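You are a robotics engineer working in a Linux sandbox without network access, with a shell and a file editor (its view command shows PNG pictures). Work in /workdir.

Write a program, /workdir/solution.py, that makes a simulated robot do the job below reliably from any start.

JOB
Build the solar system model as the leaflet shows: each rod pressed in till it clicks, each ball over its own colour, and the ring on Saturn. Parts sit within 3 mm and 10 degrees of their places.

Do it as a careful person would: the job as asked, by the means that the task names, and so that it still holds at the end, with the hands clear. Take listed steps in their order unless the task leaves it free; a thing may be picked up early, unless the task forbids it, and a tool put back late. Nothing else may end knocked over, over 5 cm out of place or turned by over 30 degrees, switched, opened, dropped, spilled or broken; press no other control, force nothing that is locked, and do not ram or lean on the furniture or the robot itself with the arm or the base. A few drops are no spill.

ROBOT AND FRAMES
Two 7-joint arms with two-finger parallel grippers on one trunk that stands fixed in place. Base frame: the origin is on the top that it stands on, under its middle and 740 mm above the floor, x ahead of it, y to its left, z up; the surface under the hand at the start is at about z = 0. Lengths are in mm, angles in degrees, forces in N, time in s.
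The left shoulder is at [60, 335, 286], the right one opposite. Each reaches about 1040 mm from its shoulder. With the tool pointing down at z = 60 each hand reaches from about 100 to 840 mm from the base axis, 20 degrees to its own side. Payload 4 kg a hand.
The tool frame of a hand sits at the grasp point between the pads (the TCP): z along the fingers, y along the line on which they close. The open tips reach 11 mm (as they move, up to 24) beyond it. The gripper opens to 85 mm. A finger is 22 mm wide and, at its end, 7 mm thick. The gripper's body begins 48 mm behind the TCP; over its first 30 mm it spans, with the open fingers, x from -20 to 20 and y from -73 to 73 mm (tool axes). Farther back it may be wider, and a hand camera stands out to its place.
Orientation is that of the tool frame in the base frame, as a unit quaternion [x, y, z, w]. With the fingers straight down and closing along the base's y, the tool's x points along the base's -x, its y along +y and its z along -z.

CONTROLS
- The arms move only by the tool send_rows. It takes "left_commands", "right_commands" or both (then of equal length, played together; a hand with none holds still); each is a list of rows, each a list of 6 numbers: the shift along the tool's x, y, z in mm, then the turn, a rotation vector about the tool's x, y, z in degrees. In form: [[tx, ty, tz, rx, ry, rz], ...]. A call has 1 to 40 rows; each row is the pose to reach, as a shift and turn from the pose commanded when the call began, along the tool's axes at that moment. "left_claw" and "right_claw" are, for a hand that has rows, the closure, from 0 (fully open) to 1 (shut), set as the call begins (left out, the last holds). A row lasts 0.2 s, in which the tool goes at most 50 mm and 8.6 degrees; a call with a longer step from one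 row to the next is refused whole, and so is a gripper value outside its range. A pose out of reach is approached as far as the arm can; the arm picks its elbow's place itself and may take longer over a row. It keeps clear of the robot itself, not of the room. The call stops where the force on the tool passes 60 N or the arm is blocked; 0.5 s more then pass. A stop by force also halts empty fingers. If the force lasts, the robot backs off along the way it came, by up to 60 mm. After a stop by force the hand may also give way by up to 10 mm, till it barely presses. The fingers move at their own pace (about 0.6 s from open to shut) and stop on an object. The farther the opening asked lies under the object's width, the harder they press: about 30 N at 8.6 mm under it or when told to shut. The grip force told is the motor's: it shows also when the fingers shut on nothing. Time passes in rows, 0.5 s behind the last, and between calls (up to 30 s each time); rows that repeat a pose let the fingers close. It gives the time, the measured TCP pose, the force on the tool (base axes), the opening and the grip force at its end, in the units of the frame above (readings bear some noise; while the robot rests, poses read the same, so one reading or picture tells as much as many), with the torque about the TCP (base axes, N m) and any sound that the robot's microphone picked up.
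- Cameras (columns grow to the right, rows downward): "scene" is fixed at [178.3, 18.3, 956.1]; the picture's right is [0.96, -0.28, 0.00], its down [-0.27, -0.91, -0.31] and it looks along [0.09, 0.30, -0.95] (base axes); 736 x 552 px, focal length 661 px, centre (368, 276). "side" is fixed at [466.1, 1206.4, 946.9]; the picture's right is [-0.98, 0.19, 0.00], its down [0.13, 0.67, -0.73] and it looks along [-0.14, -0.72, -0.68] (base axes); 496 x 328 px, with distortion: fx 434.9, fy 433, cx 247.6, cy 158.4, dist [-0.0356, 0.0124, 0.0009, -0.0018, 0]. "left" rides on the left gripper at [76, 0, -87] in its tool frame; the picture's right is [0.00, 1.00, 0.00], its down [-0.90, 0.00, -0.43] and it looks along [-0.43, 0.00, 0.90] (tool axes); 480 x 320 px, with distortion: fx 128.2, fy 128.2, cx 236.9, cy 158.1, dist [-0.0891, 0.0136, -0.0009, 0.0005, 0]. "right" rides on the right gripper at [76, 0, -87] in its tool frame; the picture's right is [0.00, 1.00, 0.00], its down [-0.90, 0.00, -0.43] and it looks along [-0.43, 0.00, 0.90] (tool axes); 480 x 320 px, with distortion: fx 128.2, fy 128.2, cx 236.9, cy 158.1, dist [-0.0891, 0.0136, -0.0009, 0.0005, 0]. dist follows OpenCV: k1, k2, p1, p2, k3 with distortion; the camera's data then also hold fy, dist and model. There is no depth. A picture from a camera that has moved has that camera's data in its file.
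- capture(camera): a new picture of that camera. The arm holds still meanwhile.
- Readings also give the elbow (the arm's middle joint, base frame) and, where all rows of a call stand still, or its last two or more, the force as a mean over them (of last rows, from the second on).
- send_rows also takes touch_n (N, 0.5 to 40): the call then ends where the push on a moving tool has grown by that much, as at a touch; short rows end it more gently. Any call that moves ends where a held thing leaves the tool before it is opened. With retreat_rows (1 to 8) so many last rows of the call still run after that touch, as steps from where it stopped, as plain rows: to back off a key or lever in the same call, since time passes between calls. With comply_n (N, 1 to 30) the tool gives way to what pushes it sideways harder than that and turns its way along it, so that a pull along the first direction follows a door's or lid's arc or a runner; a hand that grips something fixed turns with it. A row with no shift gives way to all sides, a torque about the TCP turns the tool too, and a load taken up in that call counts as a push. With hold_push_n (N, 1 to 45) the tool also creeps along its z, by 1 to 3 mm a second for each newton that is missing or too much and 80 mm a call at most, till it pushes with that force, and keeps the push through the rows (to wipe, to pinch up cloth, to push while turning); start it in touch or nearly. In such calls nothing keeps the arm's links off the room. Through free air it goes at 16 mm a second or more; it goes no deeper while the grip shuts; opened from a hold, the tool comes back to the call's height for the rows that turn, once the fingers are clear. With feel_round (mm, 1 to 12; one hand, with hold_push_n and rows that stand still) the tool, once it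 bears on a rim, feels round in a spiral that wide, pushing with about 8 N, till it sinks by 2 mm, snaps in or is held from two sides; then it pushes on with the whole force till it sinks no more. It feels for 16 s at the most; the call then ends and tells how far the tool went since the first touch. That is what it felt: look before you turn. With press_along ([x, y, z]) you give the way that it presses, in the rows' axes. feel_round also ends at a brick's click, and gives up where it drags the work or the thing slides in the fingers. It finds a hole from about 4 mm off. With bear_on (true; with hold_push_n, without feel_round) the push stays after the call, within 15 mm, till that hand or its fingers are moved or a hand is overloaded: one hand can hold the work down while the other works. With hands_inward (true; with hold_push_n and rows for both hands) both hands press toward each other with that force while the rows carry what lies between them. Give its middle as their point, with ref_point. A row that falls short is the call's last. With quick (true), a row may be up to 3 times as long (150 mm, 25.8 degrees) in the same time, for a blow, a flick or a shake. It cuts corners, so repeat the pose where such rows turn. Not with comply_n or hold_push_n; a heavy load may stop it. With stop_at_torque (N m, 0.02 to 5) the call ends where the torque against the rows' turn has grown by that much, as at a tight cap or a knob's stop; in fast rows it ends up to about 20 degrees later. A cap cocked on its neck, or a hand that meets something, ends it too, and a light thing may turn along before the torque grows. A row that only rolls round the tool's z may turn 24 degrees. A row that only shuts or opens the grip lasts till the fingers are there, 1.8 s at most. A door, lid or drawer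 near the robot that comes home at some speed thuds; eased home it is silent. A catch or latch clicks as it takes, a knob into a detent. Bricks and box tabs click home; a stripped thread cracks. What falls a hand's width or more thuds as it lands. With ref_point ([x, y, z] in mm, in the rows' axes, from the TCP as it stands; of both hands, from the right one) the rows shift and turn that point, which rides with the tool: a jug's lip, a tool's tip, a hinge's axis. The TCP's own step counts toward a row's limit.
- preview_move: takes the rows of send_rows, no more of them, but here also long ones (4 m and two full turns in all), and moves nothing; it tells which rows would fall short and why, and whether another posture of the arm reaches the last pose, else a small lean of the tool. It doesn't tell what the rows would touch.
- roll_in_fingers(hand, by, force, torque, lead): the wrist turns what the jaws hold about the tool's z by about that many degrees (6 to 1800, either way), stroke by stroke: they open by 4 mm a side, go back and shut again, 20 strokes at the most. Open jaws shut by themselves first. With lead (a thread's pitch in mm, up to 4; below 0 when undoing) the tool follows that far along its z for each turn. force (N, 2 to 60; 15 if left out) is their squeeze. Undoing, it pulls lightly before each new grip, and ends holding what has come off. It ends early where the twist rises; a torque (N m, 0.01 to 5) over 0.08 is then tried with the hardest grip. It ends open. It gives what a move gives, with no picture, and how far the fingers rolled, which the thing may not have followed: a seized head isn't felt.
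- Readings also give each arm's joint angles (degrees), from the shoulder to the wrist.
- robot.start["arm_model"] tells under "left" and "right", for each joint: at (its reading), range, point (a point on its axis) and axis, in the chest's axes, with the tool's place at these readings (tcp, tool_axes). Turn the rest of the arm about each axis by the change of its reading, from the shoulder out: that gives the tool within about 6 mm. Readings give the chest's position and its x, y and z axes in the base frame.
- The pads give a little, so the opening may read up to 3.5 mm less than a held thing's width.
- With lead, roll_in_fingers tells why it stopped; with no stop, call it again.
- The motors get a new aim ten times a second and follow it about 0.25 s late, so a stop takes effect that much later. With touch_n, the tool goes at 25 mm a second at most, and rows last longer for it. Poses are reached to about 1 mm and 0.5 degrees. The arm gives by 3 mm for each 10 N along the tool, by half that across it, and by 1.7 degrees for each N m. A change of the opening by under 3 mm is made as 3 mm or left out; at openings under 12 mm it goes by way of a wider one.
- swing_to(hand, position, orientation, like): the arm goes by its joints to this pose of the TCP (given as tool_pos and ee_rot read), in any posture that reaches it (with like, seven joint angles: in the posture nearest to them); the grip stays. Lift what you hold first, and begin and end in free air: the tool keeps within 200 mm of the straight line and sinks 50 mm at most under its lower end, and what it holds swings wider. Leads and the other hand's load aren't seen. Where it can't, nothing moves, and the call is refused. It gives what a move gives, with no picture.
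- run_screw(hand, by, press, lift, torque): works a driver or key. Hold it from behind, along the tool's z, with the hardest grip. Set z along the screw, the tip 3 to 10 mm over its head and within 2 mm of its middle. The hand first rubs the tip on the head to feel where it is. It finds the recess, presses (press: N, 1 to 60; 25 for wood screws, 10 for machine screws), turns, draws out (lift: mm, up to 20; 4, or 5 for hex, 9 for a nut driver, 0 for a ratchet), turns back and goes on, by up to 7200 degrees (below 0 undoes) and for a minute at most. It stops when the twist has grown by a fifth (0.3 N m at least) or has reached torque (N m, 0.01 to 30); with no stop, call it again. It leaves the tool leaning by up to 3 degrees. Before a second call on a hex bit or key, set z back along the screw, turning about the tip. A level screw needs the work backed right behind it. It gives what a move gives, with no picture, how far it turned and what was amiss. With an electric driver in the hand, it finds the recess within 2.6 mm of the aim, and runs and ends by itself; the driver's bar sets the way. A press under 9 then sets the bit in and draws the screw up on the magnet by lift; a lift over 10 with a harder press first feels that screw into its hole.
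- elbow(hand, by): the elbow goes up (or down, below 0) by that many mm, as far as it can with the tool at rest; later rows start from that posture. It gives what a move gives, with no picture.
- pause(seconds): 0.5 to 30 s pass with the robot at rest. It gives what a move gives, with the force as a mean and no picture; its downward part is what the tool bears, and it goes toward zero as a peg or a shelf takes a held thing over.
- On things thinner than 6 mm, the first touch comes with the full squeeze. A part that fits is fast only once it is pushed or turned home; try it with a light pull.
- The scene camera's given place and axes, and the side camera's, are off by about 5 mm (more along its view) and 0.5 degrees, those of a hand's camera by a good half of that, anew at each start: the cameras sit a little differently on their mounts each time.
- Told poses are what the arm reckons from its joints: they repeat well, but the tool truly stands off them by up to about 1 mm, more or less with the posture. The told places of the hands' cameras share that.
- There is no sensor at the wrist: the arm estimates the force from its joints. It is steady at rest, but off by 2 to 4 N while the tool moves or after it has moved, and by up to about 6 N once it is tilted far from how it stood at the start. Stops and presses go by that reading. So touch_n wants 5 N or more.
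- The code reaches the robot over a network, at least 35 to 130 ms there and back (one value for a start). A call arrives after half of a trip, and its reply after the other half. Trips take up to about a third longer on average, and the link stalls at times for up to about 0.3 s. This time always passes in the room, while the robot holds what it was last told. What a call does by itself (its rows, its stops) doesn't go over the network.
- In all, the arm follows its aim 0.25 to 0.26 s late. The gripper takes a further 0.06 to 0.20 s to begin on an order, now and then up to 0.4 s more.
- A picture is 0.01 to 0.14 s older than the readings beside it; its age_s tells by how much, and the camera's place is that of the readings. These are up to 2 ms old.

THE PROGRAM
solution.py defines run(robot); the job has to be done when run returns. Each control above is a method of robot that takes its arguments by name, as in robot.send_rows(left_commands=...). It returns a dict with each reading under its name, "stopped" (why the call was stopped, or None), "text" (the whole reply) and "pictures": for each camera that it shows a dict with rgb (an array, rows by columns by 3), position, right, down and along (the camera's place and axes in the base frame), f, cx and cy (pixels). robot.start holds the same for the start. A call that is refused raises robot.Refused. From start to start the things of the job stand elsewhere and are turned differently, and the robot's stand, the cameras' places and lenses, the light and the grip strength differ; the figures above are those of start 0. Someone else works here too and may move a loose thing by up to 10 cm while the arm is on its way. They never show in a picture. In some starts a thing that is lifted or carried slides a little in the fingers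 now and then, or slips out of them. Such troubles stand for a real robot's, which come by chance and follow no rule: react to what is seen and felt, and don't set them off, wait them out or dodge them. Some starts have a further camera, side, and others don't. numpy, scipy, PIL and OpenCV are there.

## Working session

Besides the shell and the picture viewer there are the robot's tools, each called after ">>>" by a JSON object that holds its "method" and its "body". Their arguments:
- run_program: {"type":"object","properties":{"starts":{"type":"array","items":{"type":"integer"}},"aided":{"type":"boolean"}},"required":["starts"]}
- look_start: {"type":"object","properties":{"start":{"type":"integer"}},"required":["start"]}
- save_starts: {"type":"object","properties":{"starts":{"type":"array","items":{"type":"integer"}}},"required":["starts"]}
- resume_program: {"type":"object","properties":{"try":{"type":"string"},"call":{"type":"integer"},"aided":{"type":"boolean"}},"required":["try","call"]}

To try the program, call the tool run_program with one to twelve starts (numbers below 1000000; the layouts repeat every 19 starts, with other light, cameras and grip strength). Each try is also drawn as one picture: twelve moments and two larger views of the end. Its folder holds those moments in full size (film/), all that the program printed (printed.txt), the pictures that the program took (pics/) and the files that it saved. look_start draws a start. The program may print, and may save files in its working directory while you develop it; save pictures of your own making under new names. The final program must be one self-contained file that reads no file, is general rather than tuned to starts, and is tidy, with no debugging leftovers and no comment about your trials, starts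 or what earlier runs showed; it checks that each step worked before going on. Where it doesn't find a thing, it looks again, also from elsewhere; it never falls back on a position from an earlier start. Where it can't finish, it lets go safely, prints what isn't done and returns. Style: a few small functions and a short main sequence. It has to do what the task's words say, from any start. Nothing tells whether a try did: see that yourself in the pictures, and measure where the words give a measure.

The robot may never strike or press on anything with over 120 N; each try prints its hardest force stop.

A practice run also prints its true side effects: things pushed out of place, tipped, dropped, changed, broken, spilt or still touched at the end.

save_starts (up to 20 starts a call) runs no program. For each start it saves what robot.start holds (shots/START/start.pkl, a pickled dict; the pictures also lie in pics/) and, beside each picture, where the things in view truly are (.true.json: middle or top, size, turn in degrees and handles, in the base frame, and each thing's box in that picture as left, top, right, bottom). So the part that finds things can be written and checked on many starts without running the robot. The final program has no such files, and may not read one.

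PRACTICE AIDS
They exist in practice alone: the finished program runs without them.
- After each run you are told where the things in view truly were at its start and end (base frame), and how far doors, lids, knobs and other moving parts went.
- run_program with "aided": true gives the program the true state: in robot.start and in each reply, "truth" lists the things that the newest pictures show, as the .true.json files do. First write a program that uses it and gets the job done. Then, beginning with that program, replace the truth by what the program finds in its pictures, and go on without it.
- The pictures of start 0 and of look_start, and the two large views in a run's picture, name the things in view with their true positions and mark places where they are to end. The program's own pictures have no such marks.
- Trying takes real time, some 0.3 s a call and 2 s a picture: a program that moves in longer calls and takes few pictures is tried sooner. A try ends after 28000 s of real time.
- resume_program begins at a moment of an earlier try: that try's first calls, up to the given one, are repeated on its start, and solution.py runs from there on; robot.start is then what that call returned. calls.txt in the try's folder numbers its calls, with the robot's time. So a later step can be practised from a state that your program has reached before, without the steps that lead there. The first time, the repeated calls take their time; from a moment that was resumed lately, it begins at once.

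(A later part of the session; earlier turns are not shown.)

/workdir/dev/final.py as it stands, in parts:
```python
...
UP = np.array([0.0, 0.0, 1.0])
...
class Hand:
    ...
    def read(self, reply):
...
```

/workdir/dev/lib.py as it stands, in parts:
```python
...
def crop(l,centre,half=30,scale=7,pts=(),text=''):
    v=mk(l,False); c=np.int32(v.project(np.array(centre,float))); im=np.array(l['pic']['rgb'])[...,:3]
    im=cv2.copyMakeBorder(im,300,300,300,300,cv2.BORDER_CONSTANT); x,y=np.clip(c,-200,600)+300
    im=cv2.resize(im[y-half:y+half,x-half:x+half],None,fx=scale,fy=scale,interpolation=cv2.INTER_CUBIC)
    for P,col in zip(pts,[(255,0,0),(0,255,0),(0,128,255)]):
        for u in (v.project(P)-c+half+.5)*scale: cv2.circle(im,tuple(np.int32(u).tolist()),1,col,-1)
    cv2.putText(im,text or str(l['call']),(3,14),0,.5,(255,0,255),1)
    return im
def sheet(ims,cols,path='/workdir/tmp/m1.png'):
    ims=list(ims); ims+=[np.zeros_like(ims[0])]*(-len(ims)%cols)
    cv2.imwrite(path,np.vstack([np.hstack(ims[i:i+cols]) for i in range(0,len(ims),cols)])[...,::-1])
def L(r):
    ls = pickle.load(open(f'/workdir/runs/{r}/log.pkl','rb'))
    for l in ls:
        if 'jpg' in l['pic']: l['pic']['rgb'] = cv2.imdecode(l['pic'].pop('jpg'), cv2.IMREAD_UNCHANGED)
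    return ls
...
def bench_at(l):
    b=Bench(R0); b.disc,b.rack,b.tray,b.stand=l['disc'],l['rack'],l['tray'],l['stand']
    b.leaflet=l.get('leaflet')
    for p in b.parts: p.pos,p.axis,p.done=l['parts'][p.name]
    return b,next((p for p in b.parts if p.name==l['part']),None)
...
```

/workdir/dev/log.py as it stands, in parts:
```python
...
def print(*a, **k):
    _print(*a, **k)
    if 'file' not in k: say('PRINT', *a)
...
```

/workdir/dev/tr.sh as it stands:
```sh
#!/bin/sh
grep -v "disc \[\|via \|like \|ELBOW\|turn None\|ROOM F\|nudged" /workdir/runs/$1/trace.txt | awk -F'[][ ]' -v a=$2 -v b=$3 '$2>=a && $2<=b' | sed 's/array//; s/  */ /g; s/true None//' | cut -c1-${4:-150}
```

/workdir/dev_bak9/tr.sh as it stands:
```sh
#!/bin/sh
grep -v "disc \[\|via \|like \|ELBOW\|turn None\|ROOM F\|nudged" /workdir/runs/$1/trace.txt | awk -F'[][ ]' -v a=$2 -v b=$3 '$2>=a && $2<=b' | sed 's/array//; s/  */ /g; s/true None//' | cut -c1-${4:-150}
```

>>> {"method": "run_program", "body": {"starts": [208,211,227,17,102,103,106,225,226,232,238,247], "aided": true}}

```text
start 208: the program ran to its end; ended at 1206 s after 616 calls; force stops 0; side effects: none; picture: runs/041_start208/film.png
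truly, at the start (base frame, mm): orbit disc middle [340.0, 334.0, 12.0], turned -121.0 degrees; sun ball middle [217.0, 139.0, 39.0], turned -135.0 degrees; mercury ball middle [119.0, 116.0, 23.0], turned -161.0 degrees; venus ball middle [5.0, 180.0, 25.0], turned -127.0 degrees; earth ball middle [166.0, 88.0, 26.0], turned -135.0 degrees; mars ball middle [96.0, 240.0, 24.0], turned -124.0 degrees; jupiter ball middle [115.0, 37.0, 35.0], turned -135.0 degrees; saturn ball middle [55.0, 98.0, 30.0], turned -135.0 degrees; uranus ball middle [157.0, 199.0, 28.0], turned -135.0 degrees; neptune ball middle [46.0, 209.0, 28.0], turned -135.0 degrees; planet ring middle [560.0, 435.0, 17.0], turned 120.0 degrees; long rod middle [460.0, 467.0, 57.0], turned 135.0 degrees; medium rod middle [417.0, 509.0, 46.0], turned 135.0 degrees; medium rod middle [453.0, 544.0, 46.0], turned 135.0 degrees; medium rod middle [488.0, 580.0, 46.0], turned 135.0 degrees; short rod middle [375.0, 552.0, 35.0], turned 135.0 degrees
truly, at the end (base frame, mm): orbit disc middle [340.0, 333.0, 12.0], turned -121.0 degrees; sun ball middle [340.0, 333.0, 118.0], turned 105.0 degrees; mercury ball middle [305.0, 380.0, 87.0], turned 169.0 degrees; venus ball middle [334.0, 269.0, 86.0], turned 84.0 degrees; earth ball middle [406.0, 363.0, 86.0], turned -90.0 degrees; mars ball middle [265.0, 305.0, 64.0], turned -125.0 degrees; jupiter ball middle [412.0, 284.0, 114.0], turned 105.0 degrees; saturn ball middle [358.0, 428.0, 108.0], turned 84.0 degrees; uranus ball middle [239.0, 357.0, 64.0], turned 157.0 degrees; neptune ball middle [276.0, 242.0, 64.0], turned 113.0 degrees; planet ring middle [359.0, 428.0, 108.0], turned 135.0 degrees; long rod middle [358.0, 428.0, 60.0], turned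 135.0 degrees; medium rod middle [406.0, 363.0, 49.0], turned 142.0 degrees; medium rod middle [334.0, 269.0, 49.0], turned 120.0 degrees; medium rod middle [305.0, 380.0, 49.0], turned 60.0 degrees; short rod middle [276.0, 242.0, 38.0], turned 112.0 degrees
The model is built.
end 1845 s real, cpu 187

start 211: the program ran to its end; ended at 1230 s after 644 calls; force stops 0; side effects: none; picture: runs/041_start211/film.png
truly, at the start (base frame, mm): orbit disc middle [318.0, 328.0, 12.0], turned -131.0 degrees; sun ball middle [217.0, 139.0, 39.0], turned -135.0 degrees; mercury ball middle [125.0, 133.0, 23.0], turned -133.0 degrees; venus ball middle [25.0, 159.0, 25.0], turned -135.0 degrees; earth ball middle [166.0, 88.0, 26.0], turned -135.0 degrees; mars ball middle [106.0, 233.0, 24.0], turned -146.0 degrees; jupiter ball middle [115.0, 37.0, 35.0], turned -135.0 degrees; saturn ball middle [55.0, 98.0, 30.0], turned -135.0 degrees; uranus ball middle [157.0, 199.0, 28.0], turned -135.0 degrees; neptune ball middle [46.0, 209.0, 28.0], turned -135.0 degrees; planet ring middle [562.0, 435.0, 17.0], turned 135.0 degrees; long rod middle [460.0, 467.0, 57.0], turned 135.0 degrees; medium rod middle [417.0, 509.0, 46.0], turned 135.0 degrees; medium rod middle [453.0, 544.0, 46.0], turned 135.0 degrees; medium rod middle [488.0, 580.0, 46.0], turned 135.0 degrees; short rod middle [375.0, 552.0, 35.0], turned 135.0 degrees
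truly, at the end (base frame, mm): orbit disc middle [318.0, 328.0, 12.0], turned -131.0 degrees; sun ball middle [318.0, 328.0, 118.0], turned 149.0 degrees; mercury ball middle [292.0, 380.0, 87.0], turned 167.0 degrees; venus ball middle [300.0, 266.0, 86.0], turned 150.0 degrees; earth ball middle [388.0, 346.0, 86.0], turned -89.0 degrees; mars ball middle [239.0, 313.0, 64.0], turned -169.0 degrees; jupiter ball middle [380.0, 266.0, 114.0], turned 98.0 degrees; saturn ball middle [352.0, 418.0, 108.0], turned 75.0 degrees; uranus ball middle [222.0, 368.0, 64.0], turned -172.0 degrees; neptune ball middle [239.0, 249.0, 64.0], turned 89.0 degrees; planet ring middle [351.0, 418.0, 108.0], turned 150.0 degrees; long rod middle [352.0, 418.0, 60.0], turned 135.0 degrees; medium rod middle [388.0, 346.0, 49.0], turned 135.0 degrees; medium rod middle [300.0, 265.0, 49.0], turned 27.0 degrees; medium rod middle [291.0, 380.0, 49.0], turned 44.0 degrees; short rod middle [239.0, 249.0, 38.0], turned 38.0 degrees
The model is built.
end 1852 s real, cpu 172

start 227: the program ran to its end; ended at 2425 s after 1281 calls; force stops 0; side effects: none; picture: runs/041_start227/film.png
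truly, at the start (base frame, mm): orbit disc middle [340.0, 334.0, 12.0], turned -121.0 degrees; sun ball middle [217.0, 139.0, 39.0], turned -135.0 degrees; mercury ball middle [119.0, 116.0, 23.0], turned -161.0 degrees; venus ball middle [5.0, 180.0, 25.0], turned -127.0 degrees; earth ball middle [166.0, 88.0, 26.0], turned -135.0 degrees; mars ball middle [96.0, 240.0, 24.0], turned -124.0 degrees; jupiter ball middle [115.0, 37.0, 35.0], turned -135.0 degrees; saturn ball middle [55.0, 98.0, 30.0], turned -135.0 degrees; uranus ball middle [157.0, 199.0, 28.0], turned -135.0 degrees; neptune ball middle [46.0, 209.0, 28.0], turned -135.0 degrees; planet ring middle [560.0, 435.0, 17.0], turned 120.0 degrees; long rod middle [460.0, 467.0, 57.0], turned 135.0 degrees; medium rod middle [417.0, 509.0, 46.0], turned 135.0 degrees; medium rod middle [453.0, 544.0, 46.0], turned 135.0 degrees; medium rod middle [488.0, 580.0, 46.0], turned 135.0 degrees; short rod middle [375.0, 552.0, 35.0], turned 135.0 degrees
truly, at the end (base frame, mm): orbit disc middle [340.0, 334.0, 12.0], turned -121.0 degrees; sun ball middle [340.0, 334.0, 118.0], turned 105.0 degrees; mercury ball middle [305.0, 380.0, 87.0], turned 154.0 degrees; venus ball middle [334.0, 269.0, 86.0], turned 83.0 degrees; earth ball middle [406.0, 364.0, 86.0], turned -97.0 degrees; mars ball middle [266.0, 305.0, 64.0], turned -124.0 degrees; jupiter ball middle [413.0, 284.0, 114.0], turned 105.0 degrees; saturn ball middle [358.0, 428.0, 108.0], turned 77.0 degrees; uranus ball middle [239.0, 357.0, 64.0], turned 157.0 degrees; neptune ball middle [276.0, 242.0, 64.0], turned 113.0 degrees; planet ring middle [359.0, 428.0, 108.0], turned 172.0 degrees; long rod middle [358.0, 428.0, 60.0], turned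 142.0 degrees; medium rod middle [406.0, 363.0, 49.0], turned 135.0 degrees; medium rod middle [334.0, 269.0, 49.0], turned 1.0 degrees; medium rod middle [305.0, 380.0, 49.0], turned -22.0 degrees; short rod middle [276.0, 242.0, 38.0], turned 112.0 degrees
grey rod of venus: it does not go in
grey rod of venus: the left hand did not get there (no rack hole was felt)
grey rod of venus: the left hand did not get there (no rack hole was felt)
grey rod of venus: the left hand did not get there (no rack hole was felt)
grey rod of venus: the left hand did not get there (no rack hole was felt)
grey rod of venus: the left hand did not get there (no rack hole was felt)
grey rod of venus: it is not where it was thought to be
grey rod of venus: it slipped out of the fingers
grey rod of venus: it did not click, so it is tried the other way up
The model is built.
end 3130 s real, cpu 352

start 17: the program ran to its end; ended at 1253 s after 642 calls; force stops 0; side effects: none; picture: runs/041_start17/film.png
truly, at the start (base frame, mm): orbit disc middle [346.0, 364.0, 12.0], turned -137.0 degrees; sun ball middle [217.0, 139.0, 39.0], turned -135.0 degrees; mercury ball middle [85.0, 169.0, 23.0], turned -135.0 degrees; venus ball middle [19.0, 164.0, 25.0], turned -132.0 degrees; earth ball middle [166.0, 88.0, 26.0], turned -135.0 degrees; mars ball middle [93.0, 245.0, 24.0], turned -130.0 degrees; jupiter ball middle [115.0, 37.0, 35.0], turned -135.0 degrees; saturn ball middle [55.0, 98.0, 30.0], turned -135.0 degrees; uranus ball middle [157.0, 199.0, 28.0], turned -135.0 degrees; neptune ball middle [46.0, 209.0, 28.0], turned -135.0 degrees; planet ring middle [562.0, 435.0, 17.0], turned 135.0 degrees; long rod middle [460.0, 467.0, 57.0], turned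 135.0 degrees; medium rod middle [417.0, 509.0, 46.0], turned 135.0 degrees; medium rod middle [453.0, 544.0, 46.0], turned 135.0 degrees; medium rod middle [488.0, 580.0, 46.0], turned 135.0 degrees; short rod middle [375.0, 552.0, 35.0], turned 135.0 degrees
truly, at the end (base frame, mm): orbit disc middle [345.0, 364.0, 12.0], turned -137.0 degrees; sun ball middle [345.0, 364.0, 118.0], turned 142.0 degrees; mercury ball middle [324.0, 418.0, 87.0], turned 178.0 degrees; venus ball middle [321.0, 304.0, 86.0], turned 115.0 degrees; earth ball middle [416.0, 373.0, 86.0], turned 74.0 degrees; mars ball middle [265.0, 357.0, 64.0], turned -145.0 degrees; jupiter ball middle [401.0, 295.0, 114.0], turned 105.0 degrees; saturn ball middle [388.0, 449.0, 108.0], turned 75.0 degrees; uranus ball middle [254.0, 414.0, 64.0], turned 142.0 degrees; neptune ball middle [258.0, 293.0, 64.0], turned 112.0 degrees; planet ring middle [388.0, 448.0, 108.0], turned 148.0 degrees; long rod middle [389.0, 449.0, 60.0], turned 142.0 degrees; medium rod middle [416.0, 374.0, 49.0], turned 143.0 degrees; medium rod middle [320.0, 303.0, 49.0], turned -53.0 degrees; medium rod middle [324.0, 418.0, 49.0], turned 150.0 degrees; short rod middle [258.0, 293.0, 38.0], turned 37.0 degrees
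The model is built.
end 1867 s real, cpu 178

start 102: the program ran to its end; ended at 1143 s after 585 calls; force stops 0; side effects: none; picture: runs/041_start102/film.png
truly, at the start (base frame, mm): orbit disc middle [332.0, 364.0, 12.0], turned -129.0 degrees; sun ball middle [217.0, 139.0, 39.0], turned -135.0 degrees; mercury ball middle [112.0, 125.0, 23.0], turned -108.0 degrees; venus ball middle [4.0, 182.0, 25.0], turned -141.0 degrees; earth ball middle [166.0, 88.0, 26.0], turned -135.0 degrees; mars ball middle [116.0, 226.0, 24.0], turned -138.0 degrees; jupiter ball middle [115.0, 37.0, 35.0], turned -135.0 degrees; saturn ball middle [55.0, 98.0, 30.0], turned -135.0 degrees; uranus ball middle [157.0, 199.0, 28.0], turned -135.0 degrees; neptune ball middle [46.0, 209.0, 28.0], turned -135.0 degrees; planet ring middle [562.0, 435.0, 17.0], turned 135.0 degrees; long rod middle [460.0, 467.0, 57.0], turned 135.0 degrees; medium rod middle [417.0, 509.0, 46.0], turned 135.0 degrees; medium rod middle [453.0, 544.0, 46.0], turned 135.0 degrees; medium rod middle [488.0, 580.0, 46.0], turned 135.0 degrees; short rod middle [375.0, 552.0, 35.0], turned 135.0 degrees
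truly, at the end (base frame, mm): orbit disc middle [332.0, 364.0, 12.0], turned -129.0 degrees; sun ball middle [332.0, 365.0, 118.0], turned 150.0 degrees; mercury ball middle [304.0, 416.0, 87.0], turned -153.0 degrees; venus ball middle [316.0, 302.0, 86.0], turned 129.0 degrees; earth ball middle [401.0, 384.0, 86.0], turned -105.0 degrees; mars ball middle [254.0, 347.0, 64.0], turned 162.0 degrees; jupiter ball middle [396.0, 304.0, 114.0], turned 105.0 degrees; saturn ball middle [364.0, 455.0, 108.0], turned 75.0 degrees; uranus ball middle [235.0, 403.0, 64.0], turned 150.0 degrees; neptune ball middle [255.0, 283.0, 64.0], turned 135.0 degrees; planet ring middle [364.0, 456.0, 108.0], turned 143.0 degrees; long rod middle [364.0, 455.0, 60.0], turned 142.0 degrees; medium rod middle [401.0, 384.0, 49.0], turned 161.0 degrees; medium rod middle [316.0, 301.0, 49.0], turned 26.0 degrees; medium rod middle [304.0, 415.0, 49.0], turned 66.0 degrees; short rod middle [255.0, 283.0, 38.0], turned 47.0 degrees
The model is built.
end 1802 s real, cpu 178

start 103: the program ran to its end; ended at 1202 s after 605 calls; force stops 0; side effects: none; picture: runs/041_start103/film.png
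truly, at the start (base frame, mm): orbit disc middle [322.0, 338.0, 12.0], turned -137.0 degrees; sun ball middle [217.0, 139.0, 39.0], turned -135.0 degrees; mercury ball middle [121.0, 147.0, 23.0], turned -146.0 degrees; venus ball middle [18.0, 162.0, 25.0], turned -130.0 degrees; earth ball middle [166.0, 88.0, 26.0], turned -135.0 degrees; mars ball middle [105.0, 247.0, 24.0], turned -143.0 degrees; jupiter ball middle [115.0, 37.0, 35.0], turned -135.0 degrees; saturn ball middle [55.0, 98.0, 30.0], turned -135.0 degrees; uranus ball middle [157.0, 199.0, 28.0], turned -135.0 degrees; neptune ball middle [46.0, 209.0, 28.0], turned -135.0 degrees; planet ring middle [562.0, 435.0, 17.0], turned 135.0 degrees; long rod middle [460.0, 467.0, 57.0], turned 135.0 degrees; medium rod middle [417.0, 509.0, 46.0], turned 135.0 degrees; medium rod middle [453.0, 544.0, 46.0], turned 135.0 degrees; medium rod middle [488.0, 580.0, 46.0], turned 135.0 degrees; short rod middle [375.0, 552.0, 35.0], turned 135.0 degrees
truly, at the end (base frame, mm): orbit disc middle [322.0, 338.0, 12.0], turned -137.0 degrees; sun ball middle [322.0, 339.0, 118.0], turned 150.0 degrees; mercury ball middle [301.0, 392.0, 87.0], turned 132.0 degrees; venus ball middle [298.0, 278.0, 86.0], turned 155.0 degrees; earth ball middle [393.0, 349.0, 86.0], turned 75.0 degrees; mars ball middle [243.0, 331.0, 64.0], turned -166.0 degrees; jupiter ball middle [378.0, 271.0, 114.0], turned 120.0 degrees; saturn ball middle [366.0, 424.0, 108.0], turned 75.0 degrees; uranus ball middle [231.0, 389.0, 64.0], turned 158.0 degrees; neptune ball middle [236.0, 268.0, 64.0], turned 97.0 degrees; planet ring middle [367.0, 424.0, 108.0], turned 142.0 degrees; long rod middle [365.0, 424.0, 60.0],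 turned 135.0 degrees; medium rod middle [393.0, 349.0, 49.0], turned 135.0 degrees; medium rod middle [298.0, 278.0, 49.0], turned -60.0 degrees; medium rod middle [301.0, 392.0, 49.0], turned 67.0 degrees; short rod middle [236.0, 267.0, 38.0], turned -37.0 degrees
The model is built.
end 1800 s real, cpu 173

start 106: the program ran to its end; ended at 1643 s after 777 calls; force stops 0; side effects: none; picture: runs/041_start106/film.png
truly, at the start (base frame, mm): orbit disc middle [320.0, 351.0, 12.0], turned -140.0 degrees; sun ball middle [217.0, 139.0, 39.0], turned -135.0 degrees; mercury ball middle [96.0, 160.0, 23.0], turned -150.0 degrees; venus ball middle [3.0, 182.0, 25.0], turned -133.0 degrees; earth ball middle [166.0, 88.0, 26.0], turned -135.0 degrees; mars ball middle [109.0, 229.0, 24.0], turned -132.0 degrees; jupiter ball middle [115.0, 37.0, 35.0], turned -135.0 degrees; saturn ball middle [55.0, 98.0, 30.0], turned -135.0 degrees; uranus ball middle [157.0, 199.0, 28.0], turned -135.0 degrees; neptune ball middle [46.0, 209.0, 28.0], turned -135.0 degrees; planet ring middle [562.0, 435.0, 17.0], turned 135.0 degrees; long rod middle [460.0, 467.0, 57.0], turned 135.0 degrees; medium rod middle [417.0, 509.0, 46.0], turned 135.0 degrees; medium rod middle [453.0, 544.0, 46.0], turned 135.0 degrees; medium rod middle [488.0, 580.0, 46.0], turned 135.0 degrees; short rod middle [375.0, 552.0, 35.0], turned 135.0 degrees
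truly, at the end (base frame, mm): orbit disc middle [320.0, 351.0, 12.0], turned -140.0 degrees; sun ball middle [320.0, 351.0, 118.0], turned 150.0 degrees; mercury ball middle [302.0, 406.0, 87.0], turned 158.0 degrees; venus ball middle [292.0, 292.0, 86.0], turned 145.0 degrees; earth ball middle [391.0, 357.0, 86.0], turned 67.0 degrees; mars ball middle [240.0, 348.0, 64.0], turned -162.0 degrees; jupiter ball middle [371.0, 279.0, 114.0], turned 97.0 degrees; saturn ball middle [368.0, 434.0, 108.0], turned 105.0 degrees; uranus ball middle [232.0, 407.0, 64.0], turned 150.0 degrees; neptune ball middle [229.0, 285.0, 64.0], turned 113.0 degrees; planet ring middle [369.0, 434.0, 108.0], turned 142.0 degrees; long rod middle [368.0, 434.0, 60.0], turned 135.0 degrees; medium rod middle [391.0, 357.0, 49.0], turned 135.0 degrees; medium rod middle [292.0, 292.0, 49.0], turned -53.0 degrees; medium rod middle [302.0, 406.0, 49.0], turned 46.0 degrees; long rod middle [371.0, 279.0, 60.0], turned 107.0 degrees
white rod of neptune: it slipped out of the fingers
neptune ball: it found no way there; nothing moved
The model is built.
end 2224 s real, cpu 258

start 225: the program ran to its end; ended at 1168 s after 601 calls; force stops 0; side effects: none; picture: runs/041_start225/film.png
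truly, at the start (base frame, mm): orbit disc middle [319.0, 324.0, 12.0], turned -132.0 degrees; sun ball middle [217.0, 139.0, 39.0], turned -135.0 degrees; mercury ball middle [86.0, 178.0, 23.0], turned -145.0 degrees; venus ball middle [-5.0, 158.0, 25.0], turned -148.0 degrees; earth ball middle [166.0, 88.0, 26.0], turned -135.0 degrees; mars ball middle [113.0, 224.0, 24.0], turned -130.0 degrees; jupiter ball middle [115.0, 37.0, 35.0], turned -135.0 degrees; saturn ball middle [55.0, 98.0, 30.0], turned -135.0 degrees; uranus ball middle [157.0, 199.0, 28.0], turned -135.0 degrees; neptune ball middle [46.0, 209.0, 28.0], turned -135.0 degrees; planet ring middle [562.0, 433.0, 17.0], turned 134.0 degrees; long rod middle [460.0, 467.0, 57.0], turned 135.0 degrees; medium rod middle [417.0, 509.0, 46.0], turned 135.0 degrees; medium rod middle [453.0, 544.0, 46.0], turned 135.0 degrees; medium rod middle [488.0, 580.0, 46.0], turned 135.0 degrees; short rod middle [375.0, 552.0, 35.0], turned 135.0 degrees
truly, at the end (base frame, mm): orbit disc middle [319.0, 324.0, 12.0], turned -132.0 degrees; sun ball middle [319.0, 324.0, 118.0], turned 150.0 degrees; mercury ball middle [293.0, 376.0, 87.0], turned 163.0 degrees; venus ball middle [300.0, 262.0, 86.0], turned 83.0 degrees; earth ball middle [389.0, 341.0, 86.0], turned -97.0 degrees; mars ball middle [240.0, 310.0, 64.0], turned 178.0 degrees; jupiter ball middle [380.0, 261.0, 114.0], turned 122.0 degrees; saturn ball middle [354.0, 413.0, 108.0], turned 75.0 degrees; uranus ball middle [223.0, 366.0, 64.0], turned -166.0 degrees; neptune ball middle [239.0, 246.0, 64.0], turned -112.0 degrees; planet ring middle [354.0, 413.0, 108.0], turned 141.0 degrees; long rod middle [354.0, 413.0, 60.0],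 turned 135.0 degrees; medium rod middle [389.0, 340.0, 49.0], turned 135.0 degrees; medium rod middle [300.0, 261.0, 49.0], turned 120.0 degrees; medium rod middle [293.0, 376.0, 49.0], turned 142.0 degrees; short rod middle [239.0, 245.0, 38.0], turned 30.0 degrees
The model is built.
end 1810 s real, cpu 176

start 226: the program ran to its end; ended at 2194 s after 1083 calls; force stops 0; side effects: none; picture: runs/041_start226/film.png
truly, at the start (base frame, mm): orbit disc middle [346.0, 364.0, 12.0], turned -137.0 degrees; sun ball middle [217.0, 139.0, 39.0], turned -135.0 degrees; mercury ball middle [85.0, 169.0, 23.0], turned -135.0 degrees; venus ball middle [19.0, 164.0, 25.0], turned -132.0 degrees; earth ball middle [166.0, 88.0, 26.0], turned -135.0 degrees; mars ball middle [93.0, 245.0, 24.0], turned -130.0 degrees; jupiter ball middle [115.0, 37.0, 35.0], turned -135.0 degrees; saturn ball middle [55.0, 98.0, 30.0], turned -135.0 degrees; uranus ball middle [157.0, 199.0, 28.0], turned -135.0 degrees; neptune ball middle [46.0, 209.0, 28.0], turned -135.0 degrees; planet ring middle [562.0, 435.0, 17.0], turned 135.0 degrees; long rod middle [460.0, 467.0, 57.0], turned 135.0 degrees; medium rod middle [417.0, 509.0, 46.0], turned 135.0 degrees; medium rod middle [453.0, 544.0, 46.0], turned 135.0 degrees; medium rod middle [488.0, 580.0, 46.0], turned 135.0 degrees; short rod middle [375.0, 552.0, 35.0], turned 135.0 degrees
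truly, at the end (base frame, mm): orbit disc middle [345.0, 364.0, 12.0], turned -137.0 degrees; sun ball middle [346.0, 364.0, 118.0], turned -89.0 degrees; mercury ball middle [325.0, 418.0, 87.0], turned 173.0 degrees; venus ball middle [321.0, 304.0, 86.0], turned 85.0 degrees; earth ball middle [417.0, 374.0, 86.0], turned -113.0 degrees; mars ball middle [266.0, 357.0, 64.0], turned -153.0 degrees; jupiter ball middle [400.0, 295.0, 114.0], turned 105.0 degrees; saturn ball middle [390.0, 449.0, 108.0], turned 75.0 degrees; uranus ball middle [254.0, 415.0, 64.0], turned 142.0 degrees; neptune ball middle [258.0, 294.0, 64.0], turned 118.0 degrees; planet ring middle [390.0, 450.0, 108.0], turned 150.0 degrees; long rod middle [389.0, 449.0, 60.0], turned 142.0 degrees; medium rod middle [417.0, 374.0, 49.0], turned 142.0 degrees; medium rod middle [321.0, 304.0, 49.0], turned 45.0 degrees; medium rod middle [325.0, 418.0, 49.0], turned -180.0 degrees; short rod middle [258.0, 294.0, 38.0], turned 19.0 degrees
black rod of sun: it slipped out of the fingers
black rod of sun: it did not click, so it is tried the other way up
sun ball: it slipped out of the fingers
sun ball: it does not go in
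The model is built.
end 2801 s real, cpu 301

start 232: the program ran to its end; ended at 1153 s after 593 calls; force stops 0; side effects: none; picture: runs/041_start232/film.png
truly, at the start (base frame, mm): orbit disc middle [342.0, 324.0, 12.0], turned -130.0 degrees; sun ball middle [217.0, 139.0, 39.0], turned -135.0 degrees; mercury ball middle [132.0, 124.0, 23.0], turned -135.0 degrees; venus ball middle [8.0, 167.0, 25.0], turned -111.0 degrees; earth ball middle [166.0, 88.0, 26.0], turned -135.0 degrees; mars ball middle [115.0, 236.0, 24.0], turned -144.0 degrees; jupiter ball middle [115.0, 37.0, 35.0], turned -135.0 degrees; saturn ball middle [55.0, 98.0, 30.0], turned -135.0 degrees; uranus ball middle [157.0, 199.0, 28.0], turned -135.0 degrees; neptune ball middle [46.0, 209.0, 28.0], turned -135.0 degrees; planet ring middle [562.0, 435.0, 17.0], turned 135.0 degrees; long rod middle [460.0, 467.0, 57.0], turned 135.0 degrees; medium rod middle [417.0, 509.0, 46.0], turned 135.0 degrees; medium rod middle [453.0, 544.0, 46.0], turned 135.0 degrees; medium rod middle [488.0, 580.0, 46.0], turned 135.0 degrees; short rod middle [375.0, 552.0, 35.0], turned 135.0 degrees
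truly, at the end (base frame, mm): orbit disc middle [342.0, 324.0, 12.0], turned -130.0 degrees; sun ball middle [342.0, 324.0, 118.0], turned 105.0 degrees; mercury ball middle [314.0, 375.0, 87.0], turned 157.0 degrees; venus ball middle [325.0, 261.0, 86.0], turned 121.0 degrees; earth ball middle [411.0, 343.0, 86.0], turned -83.0 degrees; mars ball middle [263.0, 307.0, 64.0], turned -175.0 degrees; jupiter ball middle [405.0, 263.0, 114.0], turned 120.0 degrees; saturn ball middle [374.0, 414.0, 108.0], turned 76.0 degrees; uranus ball middle [245.0, 362.0, 64.0], turned 165.0 degrees; neptune ball middle [264.0, 243.0, 64.0], turned 98.0 degrees; planet ring middle [374.0, 415.0, 108.0], turned 144.0 degrees; long rod middle [374.0, 414.0, 60.0], turned 135.0 degrees; medium rod middle [411.0, 343.0, 49.0], turned 135.0 degrees; medium rod middle [325.0, 261.0, 49.0], turned 120.0 degrees; medium rod middle [314.0, 375.0, 49.0], turned 49.0 degrees; short rod middle [264.0, 242.0, 38.0], turned 113.0 degrees
The model is built.
end 1742 s real, cpu 177

start 238: the program ran to its end; ended at 1373 s after 668 calls; force stops 0; side effects: none; picture: runs/041_start238/film.png
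truly, at the start (base frame, mm): orbit disc middle [351.0, 322.0, 12.0], turned -148.0 degrees; sun ball middle [217.0, 139.0, 39.0], turned -135.0 degrees; mercury ball middle [134.0, 118.0, 23.0], turned -132.0 degrees; venus ball middle [11.0, 156.0, 25.0], turned -156.0 degrees; earth ball middle [166.0, 88.0, 26.0], turned -135.0 degrees; mars ball middle [113.0, 241.0, 24.0], turned -120.0 degrees; jupiter ball middle [115.0, 37.0, 35.0], turned -135.0 degrees; saturn ball middle [55.0, 98.0, 30.0], turned -135.0 degrees; uranus ball middle [157.0, 199.0, 28.0], turned -135.0 degrees; neptune ball middle [46.0, 209.0, 28.0], turned -135.0 degrees; planet ring middle [562.0, 435.0, 17.0], turned 135.0 degrees; long rod middle [460.0, 467.0, 57.0], turned 135.0 degrees; medium rod middle [417.0, 509.0, 46.0], turned 135.0 degrees; medium rod middle [453.0, 544.0, 46.0], turned 135.0 degrees; medium rod middle [488.0, 580.0, 46.0], turned 135.0 degrees; short rod middle [375.0, 552.0, 35.0], turned 135.0 degrees
truly, at the end (base frame, mm): orbit disc middle [351.0, 322.0, 12.0], turned -148.0 degrees; sun ball middle [351.0, 322.0, 118.0], turned 142.0 degrees; mercury ball middle [342.0, 379.0, 87.0], turned 138.0 degrees; venus ball middle [316.0, 268.0, 86.0], turned 99.0 degrees; earth ball middle [423.0, 319.0, 86.0], turned -98.0 degrees; mars ball middle [272.0, 331.0, 64.0], turned 165.0 degrees; jupiter ball middle [392.0, 245.0, 114.0], turned 120.0 degrees; saturn ball middle [410.0, 398.0, 108.0], turned 76.0 degrees; uranus ball middle [271.0, 389.0, 64.0], turned 143.0 degrees; neptune ball middle [253.0, 270.0, 64.0], turned -112.0 degrees; planet ring middle [411.0, 398.0, 108.0], turned 136.0 degrees; long rod middle [410.0, 398.0, 60.0],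 turned 128.0 degrees; medium rod middle [423.0, 318.0, 49.0], turned 127.0 degrees; medium rod middle [316.0, 268.0, 49.0], turned 22.0 degrees; medium rod middle [341.0, 379.0, 49.0], turned 173.0 degrees; short rod middle [252.0, 269.0, 38.0], turned 30.0 degrees
black rod of jupiter: it slipped out of the fingers
The model is built.
end 1944 s real, cpu 226

start 247: the program ran to its end; ended at 1170 s after 608 calls; force stops 0; side effects: none; picture: runs/041_start247/film.png
truly, at the start (base frame, mm): orbit disc middle [341.0, 312.0, 12.0], turned -143.0 degrees; sun ball middle [217.0, 139.0, 39.0], turned -135.0 degrees; mercury ball middle [109.0, 181.0, 23.0], turned -119.0 degrees; venus ball middle [19.0, 153.0, 25.0], turned -133.0 degrees; earth ball middle [166.0, 88.0, 26.0], turned -135.0 degrees; mars ball middle [97.0, 259.0, 24.0], turned -144.0 degrees; jupiter ball middle [115.0, 37.0, 35.0], turned -135.0 degrees; saturn ball middle [55.0, 98.0, 30.0], turned -135.0 degrees; uranus ball middle [157.0, 199.0, 28.0], turned -135.0 degrees; neptune ball middle [46.0, 209.0, 28.0], turned -135.0 degrees; planet ring middle [562.0, 435.0, 17.0], turned 135.0 degrees; long rod middle [460.0, 467.0, 57.0], turned 135.0 degrees; medium rod middle [417.0, 509.0, 46.0], turned 135.0 degrees; medium rod middle [453.0, 544.0, 46.0], turned 135.0 degrees; medium rod middle [488.0, 580.0, 46.0], turned 135.0 degrees; short rod middle [375.0, 552.0, 35.0], turned 135.0 degrees
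truly, at the end (base frame, mm): orbit disc middle [341.0, 312.0, 12.0], turned -143.0 degrees; sun ball middle [341.0, 312.0, 118.0], turned 150.0 degrees; mercury ball middle [327.0, 368.0, 87.0], turned -157.0 degrees; venus ball middle [310.0, 255.0, 86.0], turned 167.0 degrees; earth ball middle [413.0, 314.0, 86.0], turned 67.0 degrees; mars ball middle [261.0, 314.0, 64.0], turned -174.0 degrees; jupiter ball middle [389.0, 238.0, 114.0], turned 128.0 degrees; saturn ball middle [394.0, 393.0, 108.0], turned 75.0 degrees; uranus ball middle [256.0, 372.0, 64.0], turned -97.0 degrees; neptune ball middle [247.0, 251.0, 64.0], turned -113.0 degrees; planet ring middle [394.0, 392.0, 108.0], turned 132.0 degrees; medium rod middle [413.0, 314.0, 49.0], turned 135.0 degrees; medium rod middle [326.0, 368.0, 49.0], turned 60.0 degrees; short rod middle [247.0, 251.0, 38.0], turned 38.0 degrees; long rod middle [388.0, 238.0, 60.0], turned 97.0 degrees; long rod middle [341.0, 312.0, 60.0], turned 107.0 degrees
The model is built.
end 1809 s real, cpu 182
```

```bash
cd /workdir; grep -n "rod of venus" runs/041_start227/trace.txt | head -3 | cut -c1-80; dev/tr.sh 041_start227 170 900 330 | grep -v "heard\|press" | cut -c1-330 | head -60
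```

```text
36:[152 329] == grey rod of venus
42:[220 417] PRINT grey rod of venus: it does not go in
44:[268 479] PRINT grey rod of venus: the left hand did not get there (no rack h
[172 356] took left [452.5 544.2 100.6 90. 0. ] open 8.0 hold [ 0.2 0. 24.9] -0.1
[176 370] seat [333. 269. 73.9 345. -0.1]
[220 417] hops (-0.3,-0.3)38.0 (-0.5,0.5)38.0 (0.2,0.2)37.7 (-0.8,-0.8)37.6 (0.1,-0.9)37.9 (-0.4,-0.8)37.5 (-2.1,-2.6)37.4 (-4.0,-0.9)37.4 (2.6,-1.0)37.5 (2.6,2.2)37.4 (0.0,4.0)37.2 (-2.6,3.0)37.3 (0.1,-3.4)37.1 (1.8,-3.8)37.1 (-0.3,-5.5)37.0
[220 417] PRINT grey rod of venus: it does not go in
[268 479] hops (-0.4,0.1)37.2 (-0.2,0.2)37.1 (0.8,-0.5)36.9 (1.1,0.1)36.9 (0.1,0.5)37.0 (-0.7,-2.5)36.9 (-2.3,-1.1)36.5 (-2.8,0.7)36.6 (-1.8,2.4)36.5 (-0.1,2.8)36.5 (2.4,2.7)36.6 (-1.0,4.7)36.4 (1.3,4.7)36.3 (2.3,-2.6)36.4 (4.1,-1.0)36.2
[268 479] PRINT grey rod of venus: the left hand did not get there (no rack hole was felt)
[315 540] hops (0.2,-0.1)36.5 (0.2,0.0)36.4 (-0.8,0.3)36.2 (-0.9,-0.5)36.3 (0.3,-0.9)36.0 (2.6,-1.4)36.0 (1.1,-3.1)35.8 (-1.0,-3.0)35.8 (2.7,0.9)36.1 (0.4,2.9)35.7 (-2.3,2.5)35.9 (-2.9,-2.1)36.0 (2.9,3.5)36.0 (-3.4,0.8)35.9 (-1.4,4.8)35.9
[315 540] PRINT grey rod of venus: the left hand did not get there (no rack hole was felt)
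[363 602] hops (0.0,0.2)36.4 (-0.1,-0.0)36.4 (1.1,-0.1)36.4 (0.4,-0.5)36.2 (0.6,0.4)36.2 (-0.6,3.0)35.9 (-2.1,1.5)36.1 (1.1,2.5)36.3 (-2.3,-0.8)36.1 (-0.9,-3.0)36.0 (1.9,-2.7)36.1 (3.4,0.5)35.9 (4.2,-2.2)36.0 (-2.3,3.7)35.7 (-1.0,5.0)35.8
[363 602] PRINT grey rod of venus: the left hand did not get there (no rack hole was felt)
[411 669] hops (0.2,0.2)36.0 (0.2,0.1)36.0 (-0.9,0.1)36.0 (-0.3,-1.0)36.0 (2.1,-1.6)35.9 (-0.3,2.7)35.8 (1.8,2.2)35.9 (-2.6,1.8)35.8 (-3.1,-2.1)35.7 (-1.2,-3.8)35.6 (1.1,-4.0)35.3 (-0.2,-5.7)35.6 (2.3,-5.7)35.4 (3.6,-4.4)35.0 (4.5,-6.2)34.7
[411 669] PRINT grey rod of venus: the left hand did not get there (no rack hole was felt)
[460 738] hops (-0.1,-0.6)35.0 (0.1,0.4)34.9 (-0.4,0.0)34.6 (0.6,-0.9)34.8 (-0.3,-0.2)34.7 (-0.3,-0.7)34.8 (-2.8,0.9)34.5 (-0.9,3.5)34.3 (1.6,3.3)33.9 (3.1,1.5)34.1 (3.4,3.7)33.7 (2.6,5.3)33.8 (0.8,5.2)33.8 (1.6,3.7)33.6 (2.3,4.7)33.6
[460 738] PRINT grey rod of venus: the left hand did not get there (no rack hole was felt)
[500 807] hops (0.0,0.6)33.0 (0.3,0.3)32.8 (0.2,0.1)32.4 (0.0,-0.5)32.3 (-0.2,-0.3)31.7 (-0.1,-0.2)31.0 (-0.2,0.0)30.8 (-1.0,0.1)30.3 (-1.4,0.3)30.3 (-1.5,0.7)30.2 (-2.3,0.5)29.0 (-2.8,0.8)4.6 (-2.5,1.8)0.1n
[503 813] put [443.3 622.4 117.9 180. 0. ] [442.9 623.7 49.1] [0.0, 0.0, 1.0]
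[505 822] == grey rod of mercury
[516 836] fit 3v score 0.89 sup 0.97 [488. 579.6 46. ] moved [ 0.1 0.2 -0. ] true (([0. , 0.4, 0. ]), 0)
[524 855] took left [487.5 579.7 100.7 165. -7. ] open 8.0 hold [ 2.3 0. 24.8] -7.0
[529 874] seat [305.4 379.5 73.9 7.5 -7. ]
[537 888] hops (0.4,0.2)13.4 (0.0,-0.2)12.9 (-0.6,0.3)1.2
[547 901] == black rod of saturn
[560 918] fit 3v score 0.87 sup 0.98 [459.4 466.5 57. ] moved [-0.1 0.3 -0. ] true (([0.6, 0.5, 0. ]), 0)
[568 930] took left [459.4 466.5 115.6 67.5 0. ] open 8.0 hold [ 0.2 0. 28.4] -0.2
[571 940] seat [357.7 427.6 88.4 75. -0.2]
[573 946] hops (0.1,0.4)1.2
[583 960] == black rod of jupiter
[593 971] fit 3v score 0.85 sup 1.00 [494.7 501.9 57. ] moved [-0.3 0.4 -0. ] 
[601 982] took left [494.7 501.9 115.6 60. 0. ] open 8.0 hold [-0. -0. 28.7] -0.2
[604 995] seat [412.4 283.5 88.7 352.5 -0.2]
[606 1001] hops (0.1,-0.2)1.2
[616 1014] == black rod of sun
[628 1027] fit 3v score 0.91 sup 1.00 [530.2 537.3 57. ] moved [-0.1 0.3 -0. ] 
[636 1039] took left [530.2 537.3 115.6 15. 0. ] open 8.0 hold [-0.4 0. 28.7] 0.1
[639 1052] seat [340. 333.6 88.7 7.5 0.1]
[647 1066] hops (0.4,0.6)12.9 (0.0,0.4)12.6 (-0.1,0.3)0.9
[655 1077] == grey rod of venus
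[675 1112] fit 4v score 0.30 sup 0.69 [334.2 271.8 48.9] moved [ 2. 3.9 -0.1] 
[675 1112] PRINT grey rod of venus: it is not where it was thought to be
[678 1121] == grey rod of venus
[680 1121] search 0.62 [424. 792. 4.] [1.0, 0.0, 0.0] (([-1., -4., 0.]), 90)
[704 1196] fit 4v score 0.83 sup 0.94 [422.9 788.1 4.4] [-1.0, 0.05, -0.0] moved [-0.6 -0.4 0.4] true (([ 0.1, -0.1, -0.4]), 90)
[704 1196] turn left [395.1 789.6 27.2 176.9 -38. ] 52.0
[712 1221] took left [395.1 789.6 57.2 176.9 -38. ] open 8.0 hold [-7.9 0. 35.2] 52.2
[713 1230] ! stopped in row 21 (left hand): the held thing left the tool; the commanded pose is now the measured one
[713 1230] PRINT grey rod of venus: it slipped out of the fingers
[716 1237] == grey rod of venus
[718 1237] search 0.62 [475. 705. 4.] [0.17, 0.98, 0.0] (([-1., -3., 0.]), 90)
[741 1306] fit 4v score 0.80 sup 0.94 [473.8 701.8 4.3] [0.22, 0.98, -0.0] moved [-0.2 0.3 0.3] true (([ 0.2, 0.2, -0.3]), 90)
[741 1306] turn left [478.8 724.4 27.9 77.4 -26. ] -26.0
[748 1327] took left [478.8 724.4 57.9 77.4 -26. ] open 8.0 hold [-10.5 0. 31.5] 64.2
[756 1355] put [211.2 453.7 72.7 60. -26. ] [199.7 433.9 3.9] [0.5, 0.87, -0.0]
[777 1397] fit 4v score 0.82 sup 0.95 [200. 432.9 4.2] [0.5, 0.87, -0.0] moved [-0.3 1.1 0.2] true (([ 0. , 1.1, -0.2]), 90)
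[777 1397] turn left [213.8 457.1 27.2 60.2 -38. ] 52.0
[784 1413] took left [213.8 457.1 57.2 60.2 -38. ] open 8.0 hold [-7.6 -0. 35.5] 52.0
[790 1436] hops (0.4,0.1)-3.0n
[793 1442] put [530.2 560.6 117.9 270. 52. ] [530.6 537.3 46.1] [0.0, 0.0, 1.0]
[815 1488] fit 4v score 0.83 sup 0.98 [530.8 537.5 46. ] moved [-0.3 -0.3 -0. ] true (([0.2, 0.5, 0. ]), 180)
[827 1505] fit 3v score 0.85 sup 0.96 [530.2 537.5 45.8] moved [ 0.5 -0.5 -0.2] true (([0.8, 0.5, 0.2]), 180)
[834 1515] took left [530.2 537.5 100.4 15. 0. ] open 8.0 hold [-0.2 -0. 24.7] 0.1
```

```bash
cd /workdir && grep -n -B8 -A6 "found no way" runs/041_start106/trace.txt | sed 's/  */ /g' | cut -c1-190; echo; grep -A60 "== sun ball" runs/041_start226/trace.txt | grep -v "disc \[\|via \|like \|turn None"| sed 's/array//; s/  */ /g' | cut -c1-220 | head -50
```

```text
89-[436 919] disc [-0. -0.1 -0. -0. ]
90-[436 919] seat [320.3 350.7 89.1 0. -0. ]
91-[438 926] hops (0.4,0.2)1.4
92-[445 936] ! heard: snap
93-[446 937] press [0. 0.] 14.1/-1 1.0/4 0.7/9 -0.4/14 11.9/-2
94-[446 937] == neptune ball
95-[457 957] fit 3v score 0.92 sup 1.00 [ 46. 208.8 27.2] moved [-0.4 0.2 -0.2] true (array([0. , 0.2, 0.8]), 0)
96-[464 969] took right [ 50.3 208.2 67.6 172.5 45. ] open 32.0 hold [-4.4 -0. 10.5] 44.8
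97:[466 984] PRINT neptune ball: it found no way there; nothing moved
98-[470 1000] ELBOW {'hand': 'right', 'by': 36.147943189220086} [49.0, 74.5, -24.0, 36.1, -8.9, 35.1, 47.4]
99-[476 1015] put [459.7 462.2 97.4 90. 45. ] [460.5 466.9 41.9] [0.0, 0.0, 1.0]
100-[478 1020] == neptune ball
101-[500 1062] fit 4v score 0.90 sup 0.97 [460.6 466.4 39.8] moved [ 1.1 -1. 0.5] true (array([ 0.4, -0.4, 0.2]), 0)
102-[500 1062] hole 6v dark 0.22 tilt 76 [-0.7, -0.68, 0.24] believed [0.0, 0.0, 1.0] true (array([ 0.4, -0.4, 0.2]), 0)
103-[507 1071] fit 3v score 0.87 sup 0.98 [460. 465.9 39.3] moved [ 0.4 0.5 -0. ] true (array([1. , 0.1, 0.7]), 0)

[826 1713] == sun ball
[837 1731] fit 3v score 0.90 sup 0.95 [216.9 138.9 38.8] moved [0.4 0.1 0.5] true (([0.1, 0.1, 0.2]), 0)
[844 1742] took right [217.7 138.7 75.9 165. 35. ] open 53.2 hold [-3.3 0. 6.3] 34.9
[845 1750] ! stopped in row 14 (right hand): the held thing left the tool; the commanded pose is now the measured one
[845 1750] PRINT sun ball: it slipped out of the fingers
[848 1757] == sun ball
[850 1757] search 0.90 [274. 204. 26.3] [0.0, 0.0, 1.0] (([0. , 2. , 0.7]), 37)
[867 1801] fit 4v score 0.88 sup 0.99 [274. 205.5 26.8] moved [-0.5 0. 0.5] true (([-0. , 0.5, 0.2]), 37)
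[867 1801] hole 6v dark 0.04 tilt 65 [-0.83, -0.38, 0.42] believed [0.0, 0.0, 1.0] true (([-0. , 0.5, 0.2]), 37)
[878 1817] fit 3v score 0.88 sup 0.97 [274.4 205.6 26.7] moved [-0.1 -0.4 0.4] true (([-0.4, 0.4, 0.3]), 37)
[885 1829] took right [273.8 205.3 63.8 30. 35. ] open 53.2 hold [-3.9 0. 6.7] 34.9
[887 1842] ELBOW {'hand': 'right', 'by': 43.378856549679085} [54.3, 47.0, -17.5, 70.7, 2.9, 30.7, 17.8]
[889 1844] fit 1v score 0.88 sup 0.84 [345.5 362.8 178.2] moved [-0. -0.7 0.3] true (([-0.5, 0.2, -0.2]), 37)
[889 1844] seat [344.8 363.6 125.7 82.5 34.9]
[931 1899] hops (0.4,0.3)19.7 (-1.3,-1.3)19.6 (-1.5,2.5)19.6 (2.0,-1.0)19.5 (2.2,4.1)19.3 (-2.9,1.3)19.3 (0.8,-2.3)19.5 (2.9,2.1)19.6 (0.1,1.4)19.4 (-3.6,-0.4)19.4 (-0.9,-3.0)19.5 (4.8,0.8)19.5 (3.4,-2.4)19.6 (-3.3,-2.1)
[931 1899] PRINT sun ball: it does not go in
[940 1927] put [288.4 69.8 74.6 60. -38. ] [284.7 63.9 26.7] [0.47, 0.83, 0.29]
[942 1932] == sun ball
[963 1970] fit 4v score 0.83 sup 0.98 [286.3 65.7 25.9] [0.47, 0.83, 0.29] moved [ 0.1 -1.2 -1.1] true (([0.7, 1.3, 0.1]), 90)
[963 1970] hole 6v dark 0.96 tilt 93 [-0.08, 1.0, -0.05] believed [0.47, 0.83, 0.29] true (([0.7, 1.3, 0.1]), 90)
[963 1970] turn left [286.8 69.6 30.8 82.5 -32. ] 52.0
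[972 1991] fit 2v score 0.81 sup 0.98 [286.3 66.1 25.9] [-0.08, 1.0, -0.05] moved [-0.5 -0.1 -1.1] true (([0.7, 0.9, 0.1]), 90)
[972 1991] turn left [286.8 70. 30.8 82.5 -32. ] 52.0
[979 2002] took left [286.8 70. 60.8 82.5 -32. ] open 52.4 hold [-0.8 -0. 6.4] 61.1
[982 2020] ELBOW {'hand': 'left', 'by': 56.254119678669724} [-49.5, 60.7, -3.0, 70.5, -39.6, 84.2, 139.3]
[988 2033] put [528.4 541.2 99.7 285. 52. ] [529.6 536.8 50.2] [0.24, -0.09, 0.97]
[1008 2075] fit 4v score 0.87 sup 0.93 [529.8 537.4 50.1] [0.24, -0.09, 0.97] moved [-0.3 0.1 -0.9] true (([ 0.2, -0.4, 0.9]), 12)
[1008 2075] hole 6v dark 0.04 tilt 62 [0.64, 0.62, 0.47] believed [0.24, -0.09, 0.97] true (([ 0.2, -0.4, 0.9]), 12)
[1019 2087] fit 3v score 0.89 sup 0.99 [529.5 537.2 50.1] moved [-0.8 0.8 -0.2] true (([ 0.5, -0.2, 0.9]), 12)
[1026 2098] took left [529.2 537.9 87.2 292.5 35. ] open 53.2 hold [-3.7 0. 6.6] 34.8
[1029 2114] ELBOW {'hand': 'left', 'by': 142.66616077312335} [59.6, 17.3, 38.8, 129.1, 30.2, 50.4, -126.1]
[1031 2116] fit 1v score 0.89 sup 0.84 [345.3 363.6 177.5] moved [-0. -0.2 0. ] true (([-0.3, 0.4, 0.5]), 12)
[1031 2116] seat [344.8 363. 125.5 82.5 34.8]
[1052 2142] hops (0.2,0.0)20.0 (-1.6,-0.5)19.9 (-0.3,2.7)19.9 (1.3,-1.9)19.8 (2.4,1.5)19.9 (-0.7,-2.3)19.9 (-2.9,3.1)11.0 (-2.9,3.1)11.1
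[1055 2145] fit 1v score 0.89 sup 1.00 [346.2 363.3 118.4] moved [ 1.4 -0.2 0.4] true (([-0.2, 0.7, -0.4]), 3)
[1055 2145] == ring
[1063 2159] fit 3v score 0.79 sup 0.99 [561.5 434.6 15.8] moved [-0.5 0.1 -0.7] true (([0.5, 0.4, 1.2]), 0)
[1069 2169] took left [561.4 434.6 52.1 7.5 8. ] open 57.2 hold [-1.6 0. 6.9] 7.9
[1072 2179] fit 1v score 0.79 sup 0.71 [388.7 448.6 167.4] moved [ 0.1 -0.4 0.1] true (([0.3, 0.4, 0.6]), 0)
[1072 2179] seat [389.1 449.3 116. 22.5 7.9]
[1074 2186] hops (0.5,0.2)-1.3
[1077 2189] fit 1v score 0.79 sup 0.92 [390. 448.9 109.1] moved [1.3 0.2 0.1] true (([-0. , 1.1, -1.1]), 0)
[1081 2194] review []
[1083 2194] review []
[1083 2194] PRINT The model is built.
[1083 2194] PRINT end 2801 s real, cpu 301
```

```bash
cd /workdir && cat > tmp/a.py <<'E'
exec(open('/workdir/dev/lib.py').read())
ls=L('041_start227')
sel=[l for l in ls if l['stage']=='carry' and 'rod' in l['part']][2:8]
ims=[]
for l in sel:
    mid=l['pos']+l['R']@l['hold'][0]; b,p=bench_at(l)
    t=[x for x in l['truth'] if 'rod' in x['name'] and np.linalg.norm(x['centre']-mid)<50]
    print(l['call'],l['part'],l['hold'],[((x['centre']-l['pos'])@l['R'],x['tilt']) for x in t])
    ims.append(crop(l,mid+[0,0,-20],45,5,[mid+np.outer([-p.foot,0],UP)]))
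sheet(ims,3)
E
python3 tmp/a.py; grep -h "hops" runs/0[34]*/trace.txt | sed 's/^[^(]*([^)]*)//' | awk '{print int($1)}' | sort -n | uniq -c | tr '\n' ';' | sed 's/  */ /g'
```

```text
109 white rod of mars (array([ 4.1,  0. , 27.1]), np.float64(-14.019502952139023)) []
141 grey rod of earth (array([-0.1,  0. , 24.4]), np.float64(0.12178299906453563)) [(array([ 0. , -0.5, 24.8]), 0)]
176 grey rod of venus (array([ 0.2,  0. , 24.9]), np.float64(-0.08115519724835574)) [(array([ 5.3,  0.2, 48.2]), 8)]
529 grey rod of mercury (array([ 2.3,  0. , 24.8]), np.float64(-6.953158473023705)) [(array([ 3.3, -0.3, 24. ]), 0)]
571 black rod of saturn (array([ 0.2,  0. , 28.4]), np.float64(-0.1589865753465969)) [(array([ 0.7,  0.8, 28.1]), 0)]
604 black rod of jupiter (array([-0. , -0. , 28.7]), np.float64(-0.15646543706430796)) []
 5 -4; 25 -3; 13 -2; 87 -1; 309 0; 250 1; 11 2; 5 3; 2 4; 1 5; 1 6; 3 11; 47 12; 46 13; 7 14; 2 15; 3 17; 3 18; 5 19; 4 20; 1 25; 1 33; 1 35; 3 36; 2 37; 1 38;
```

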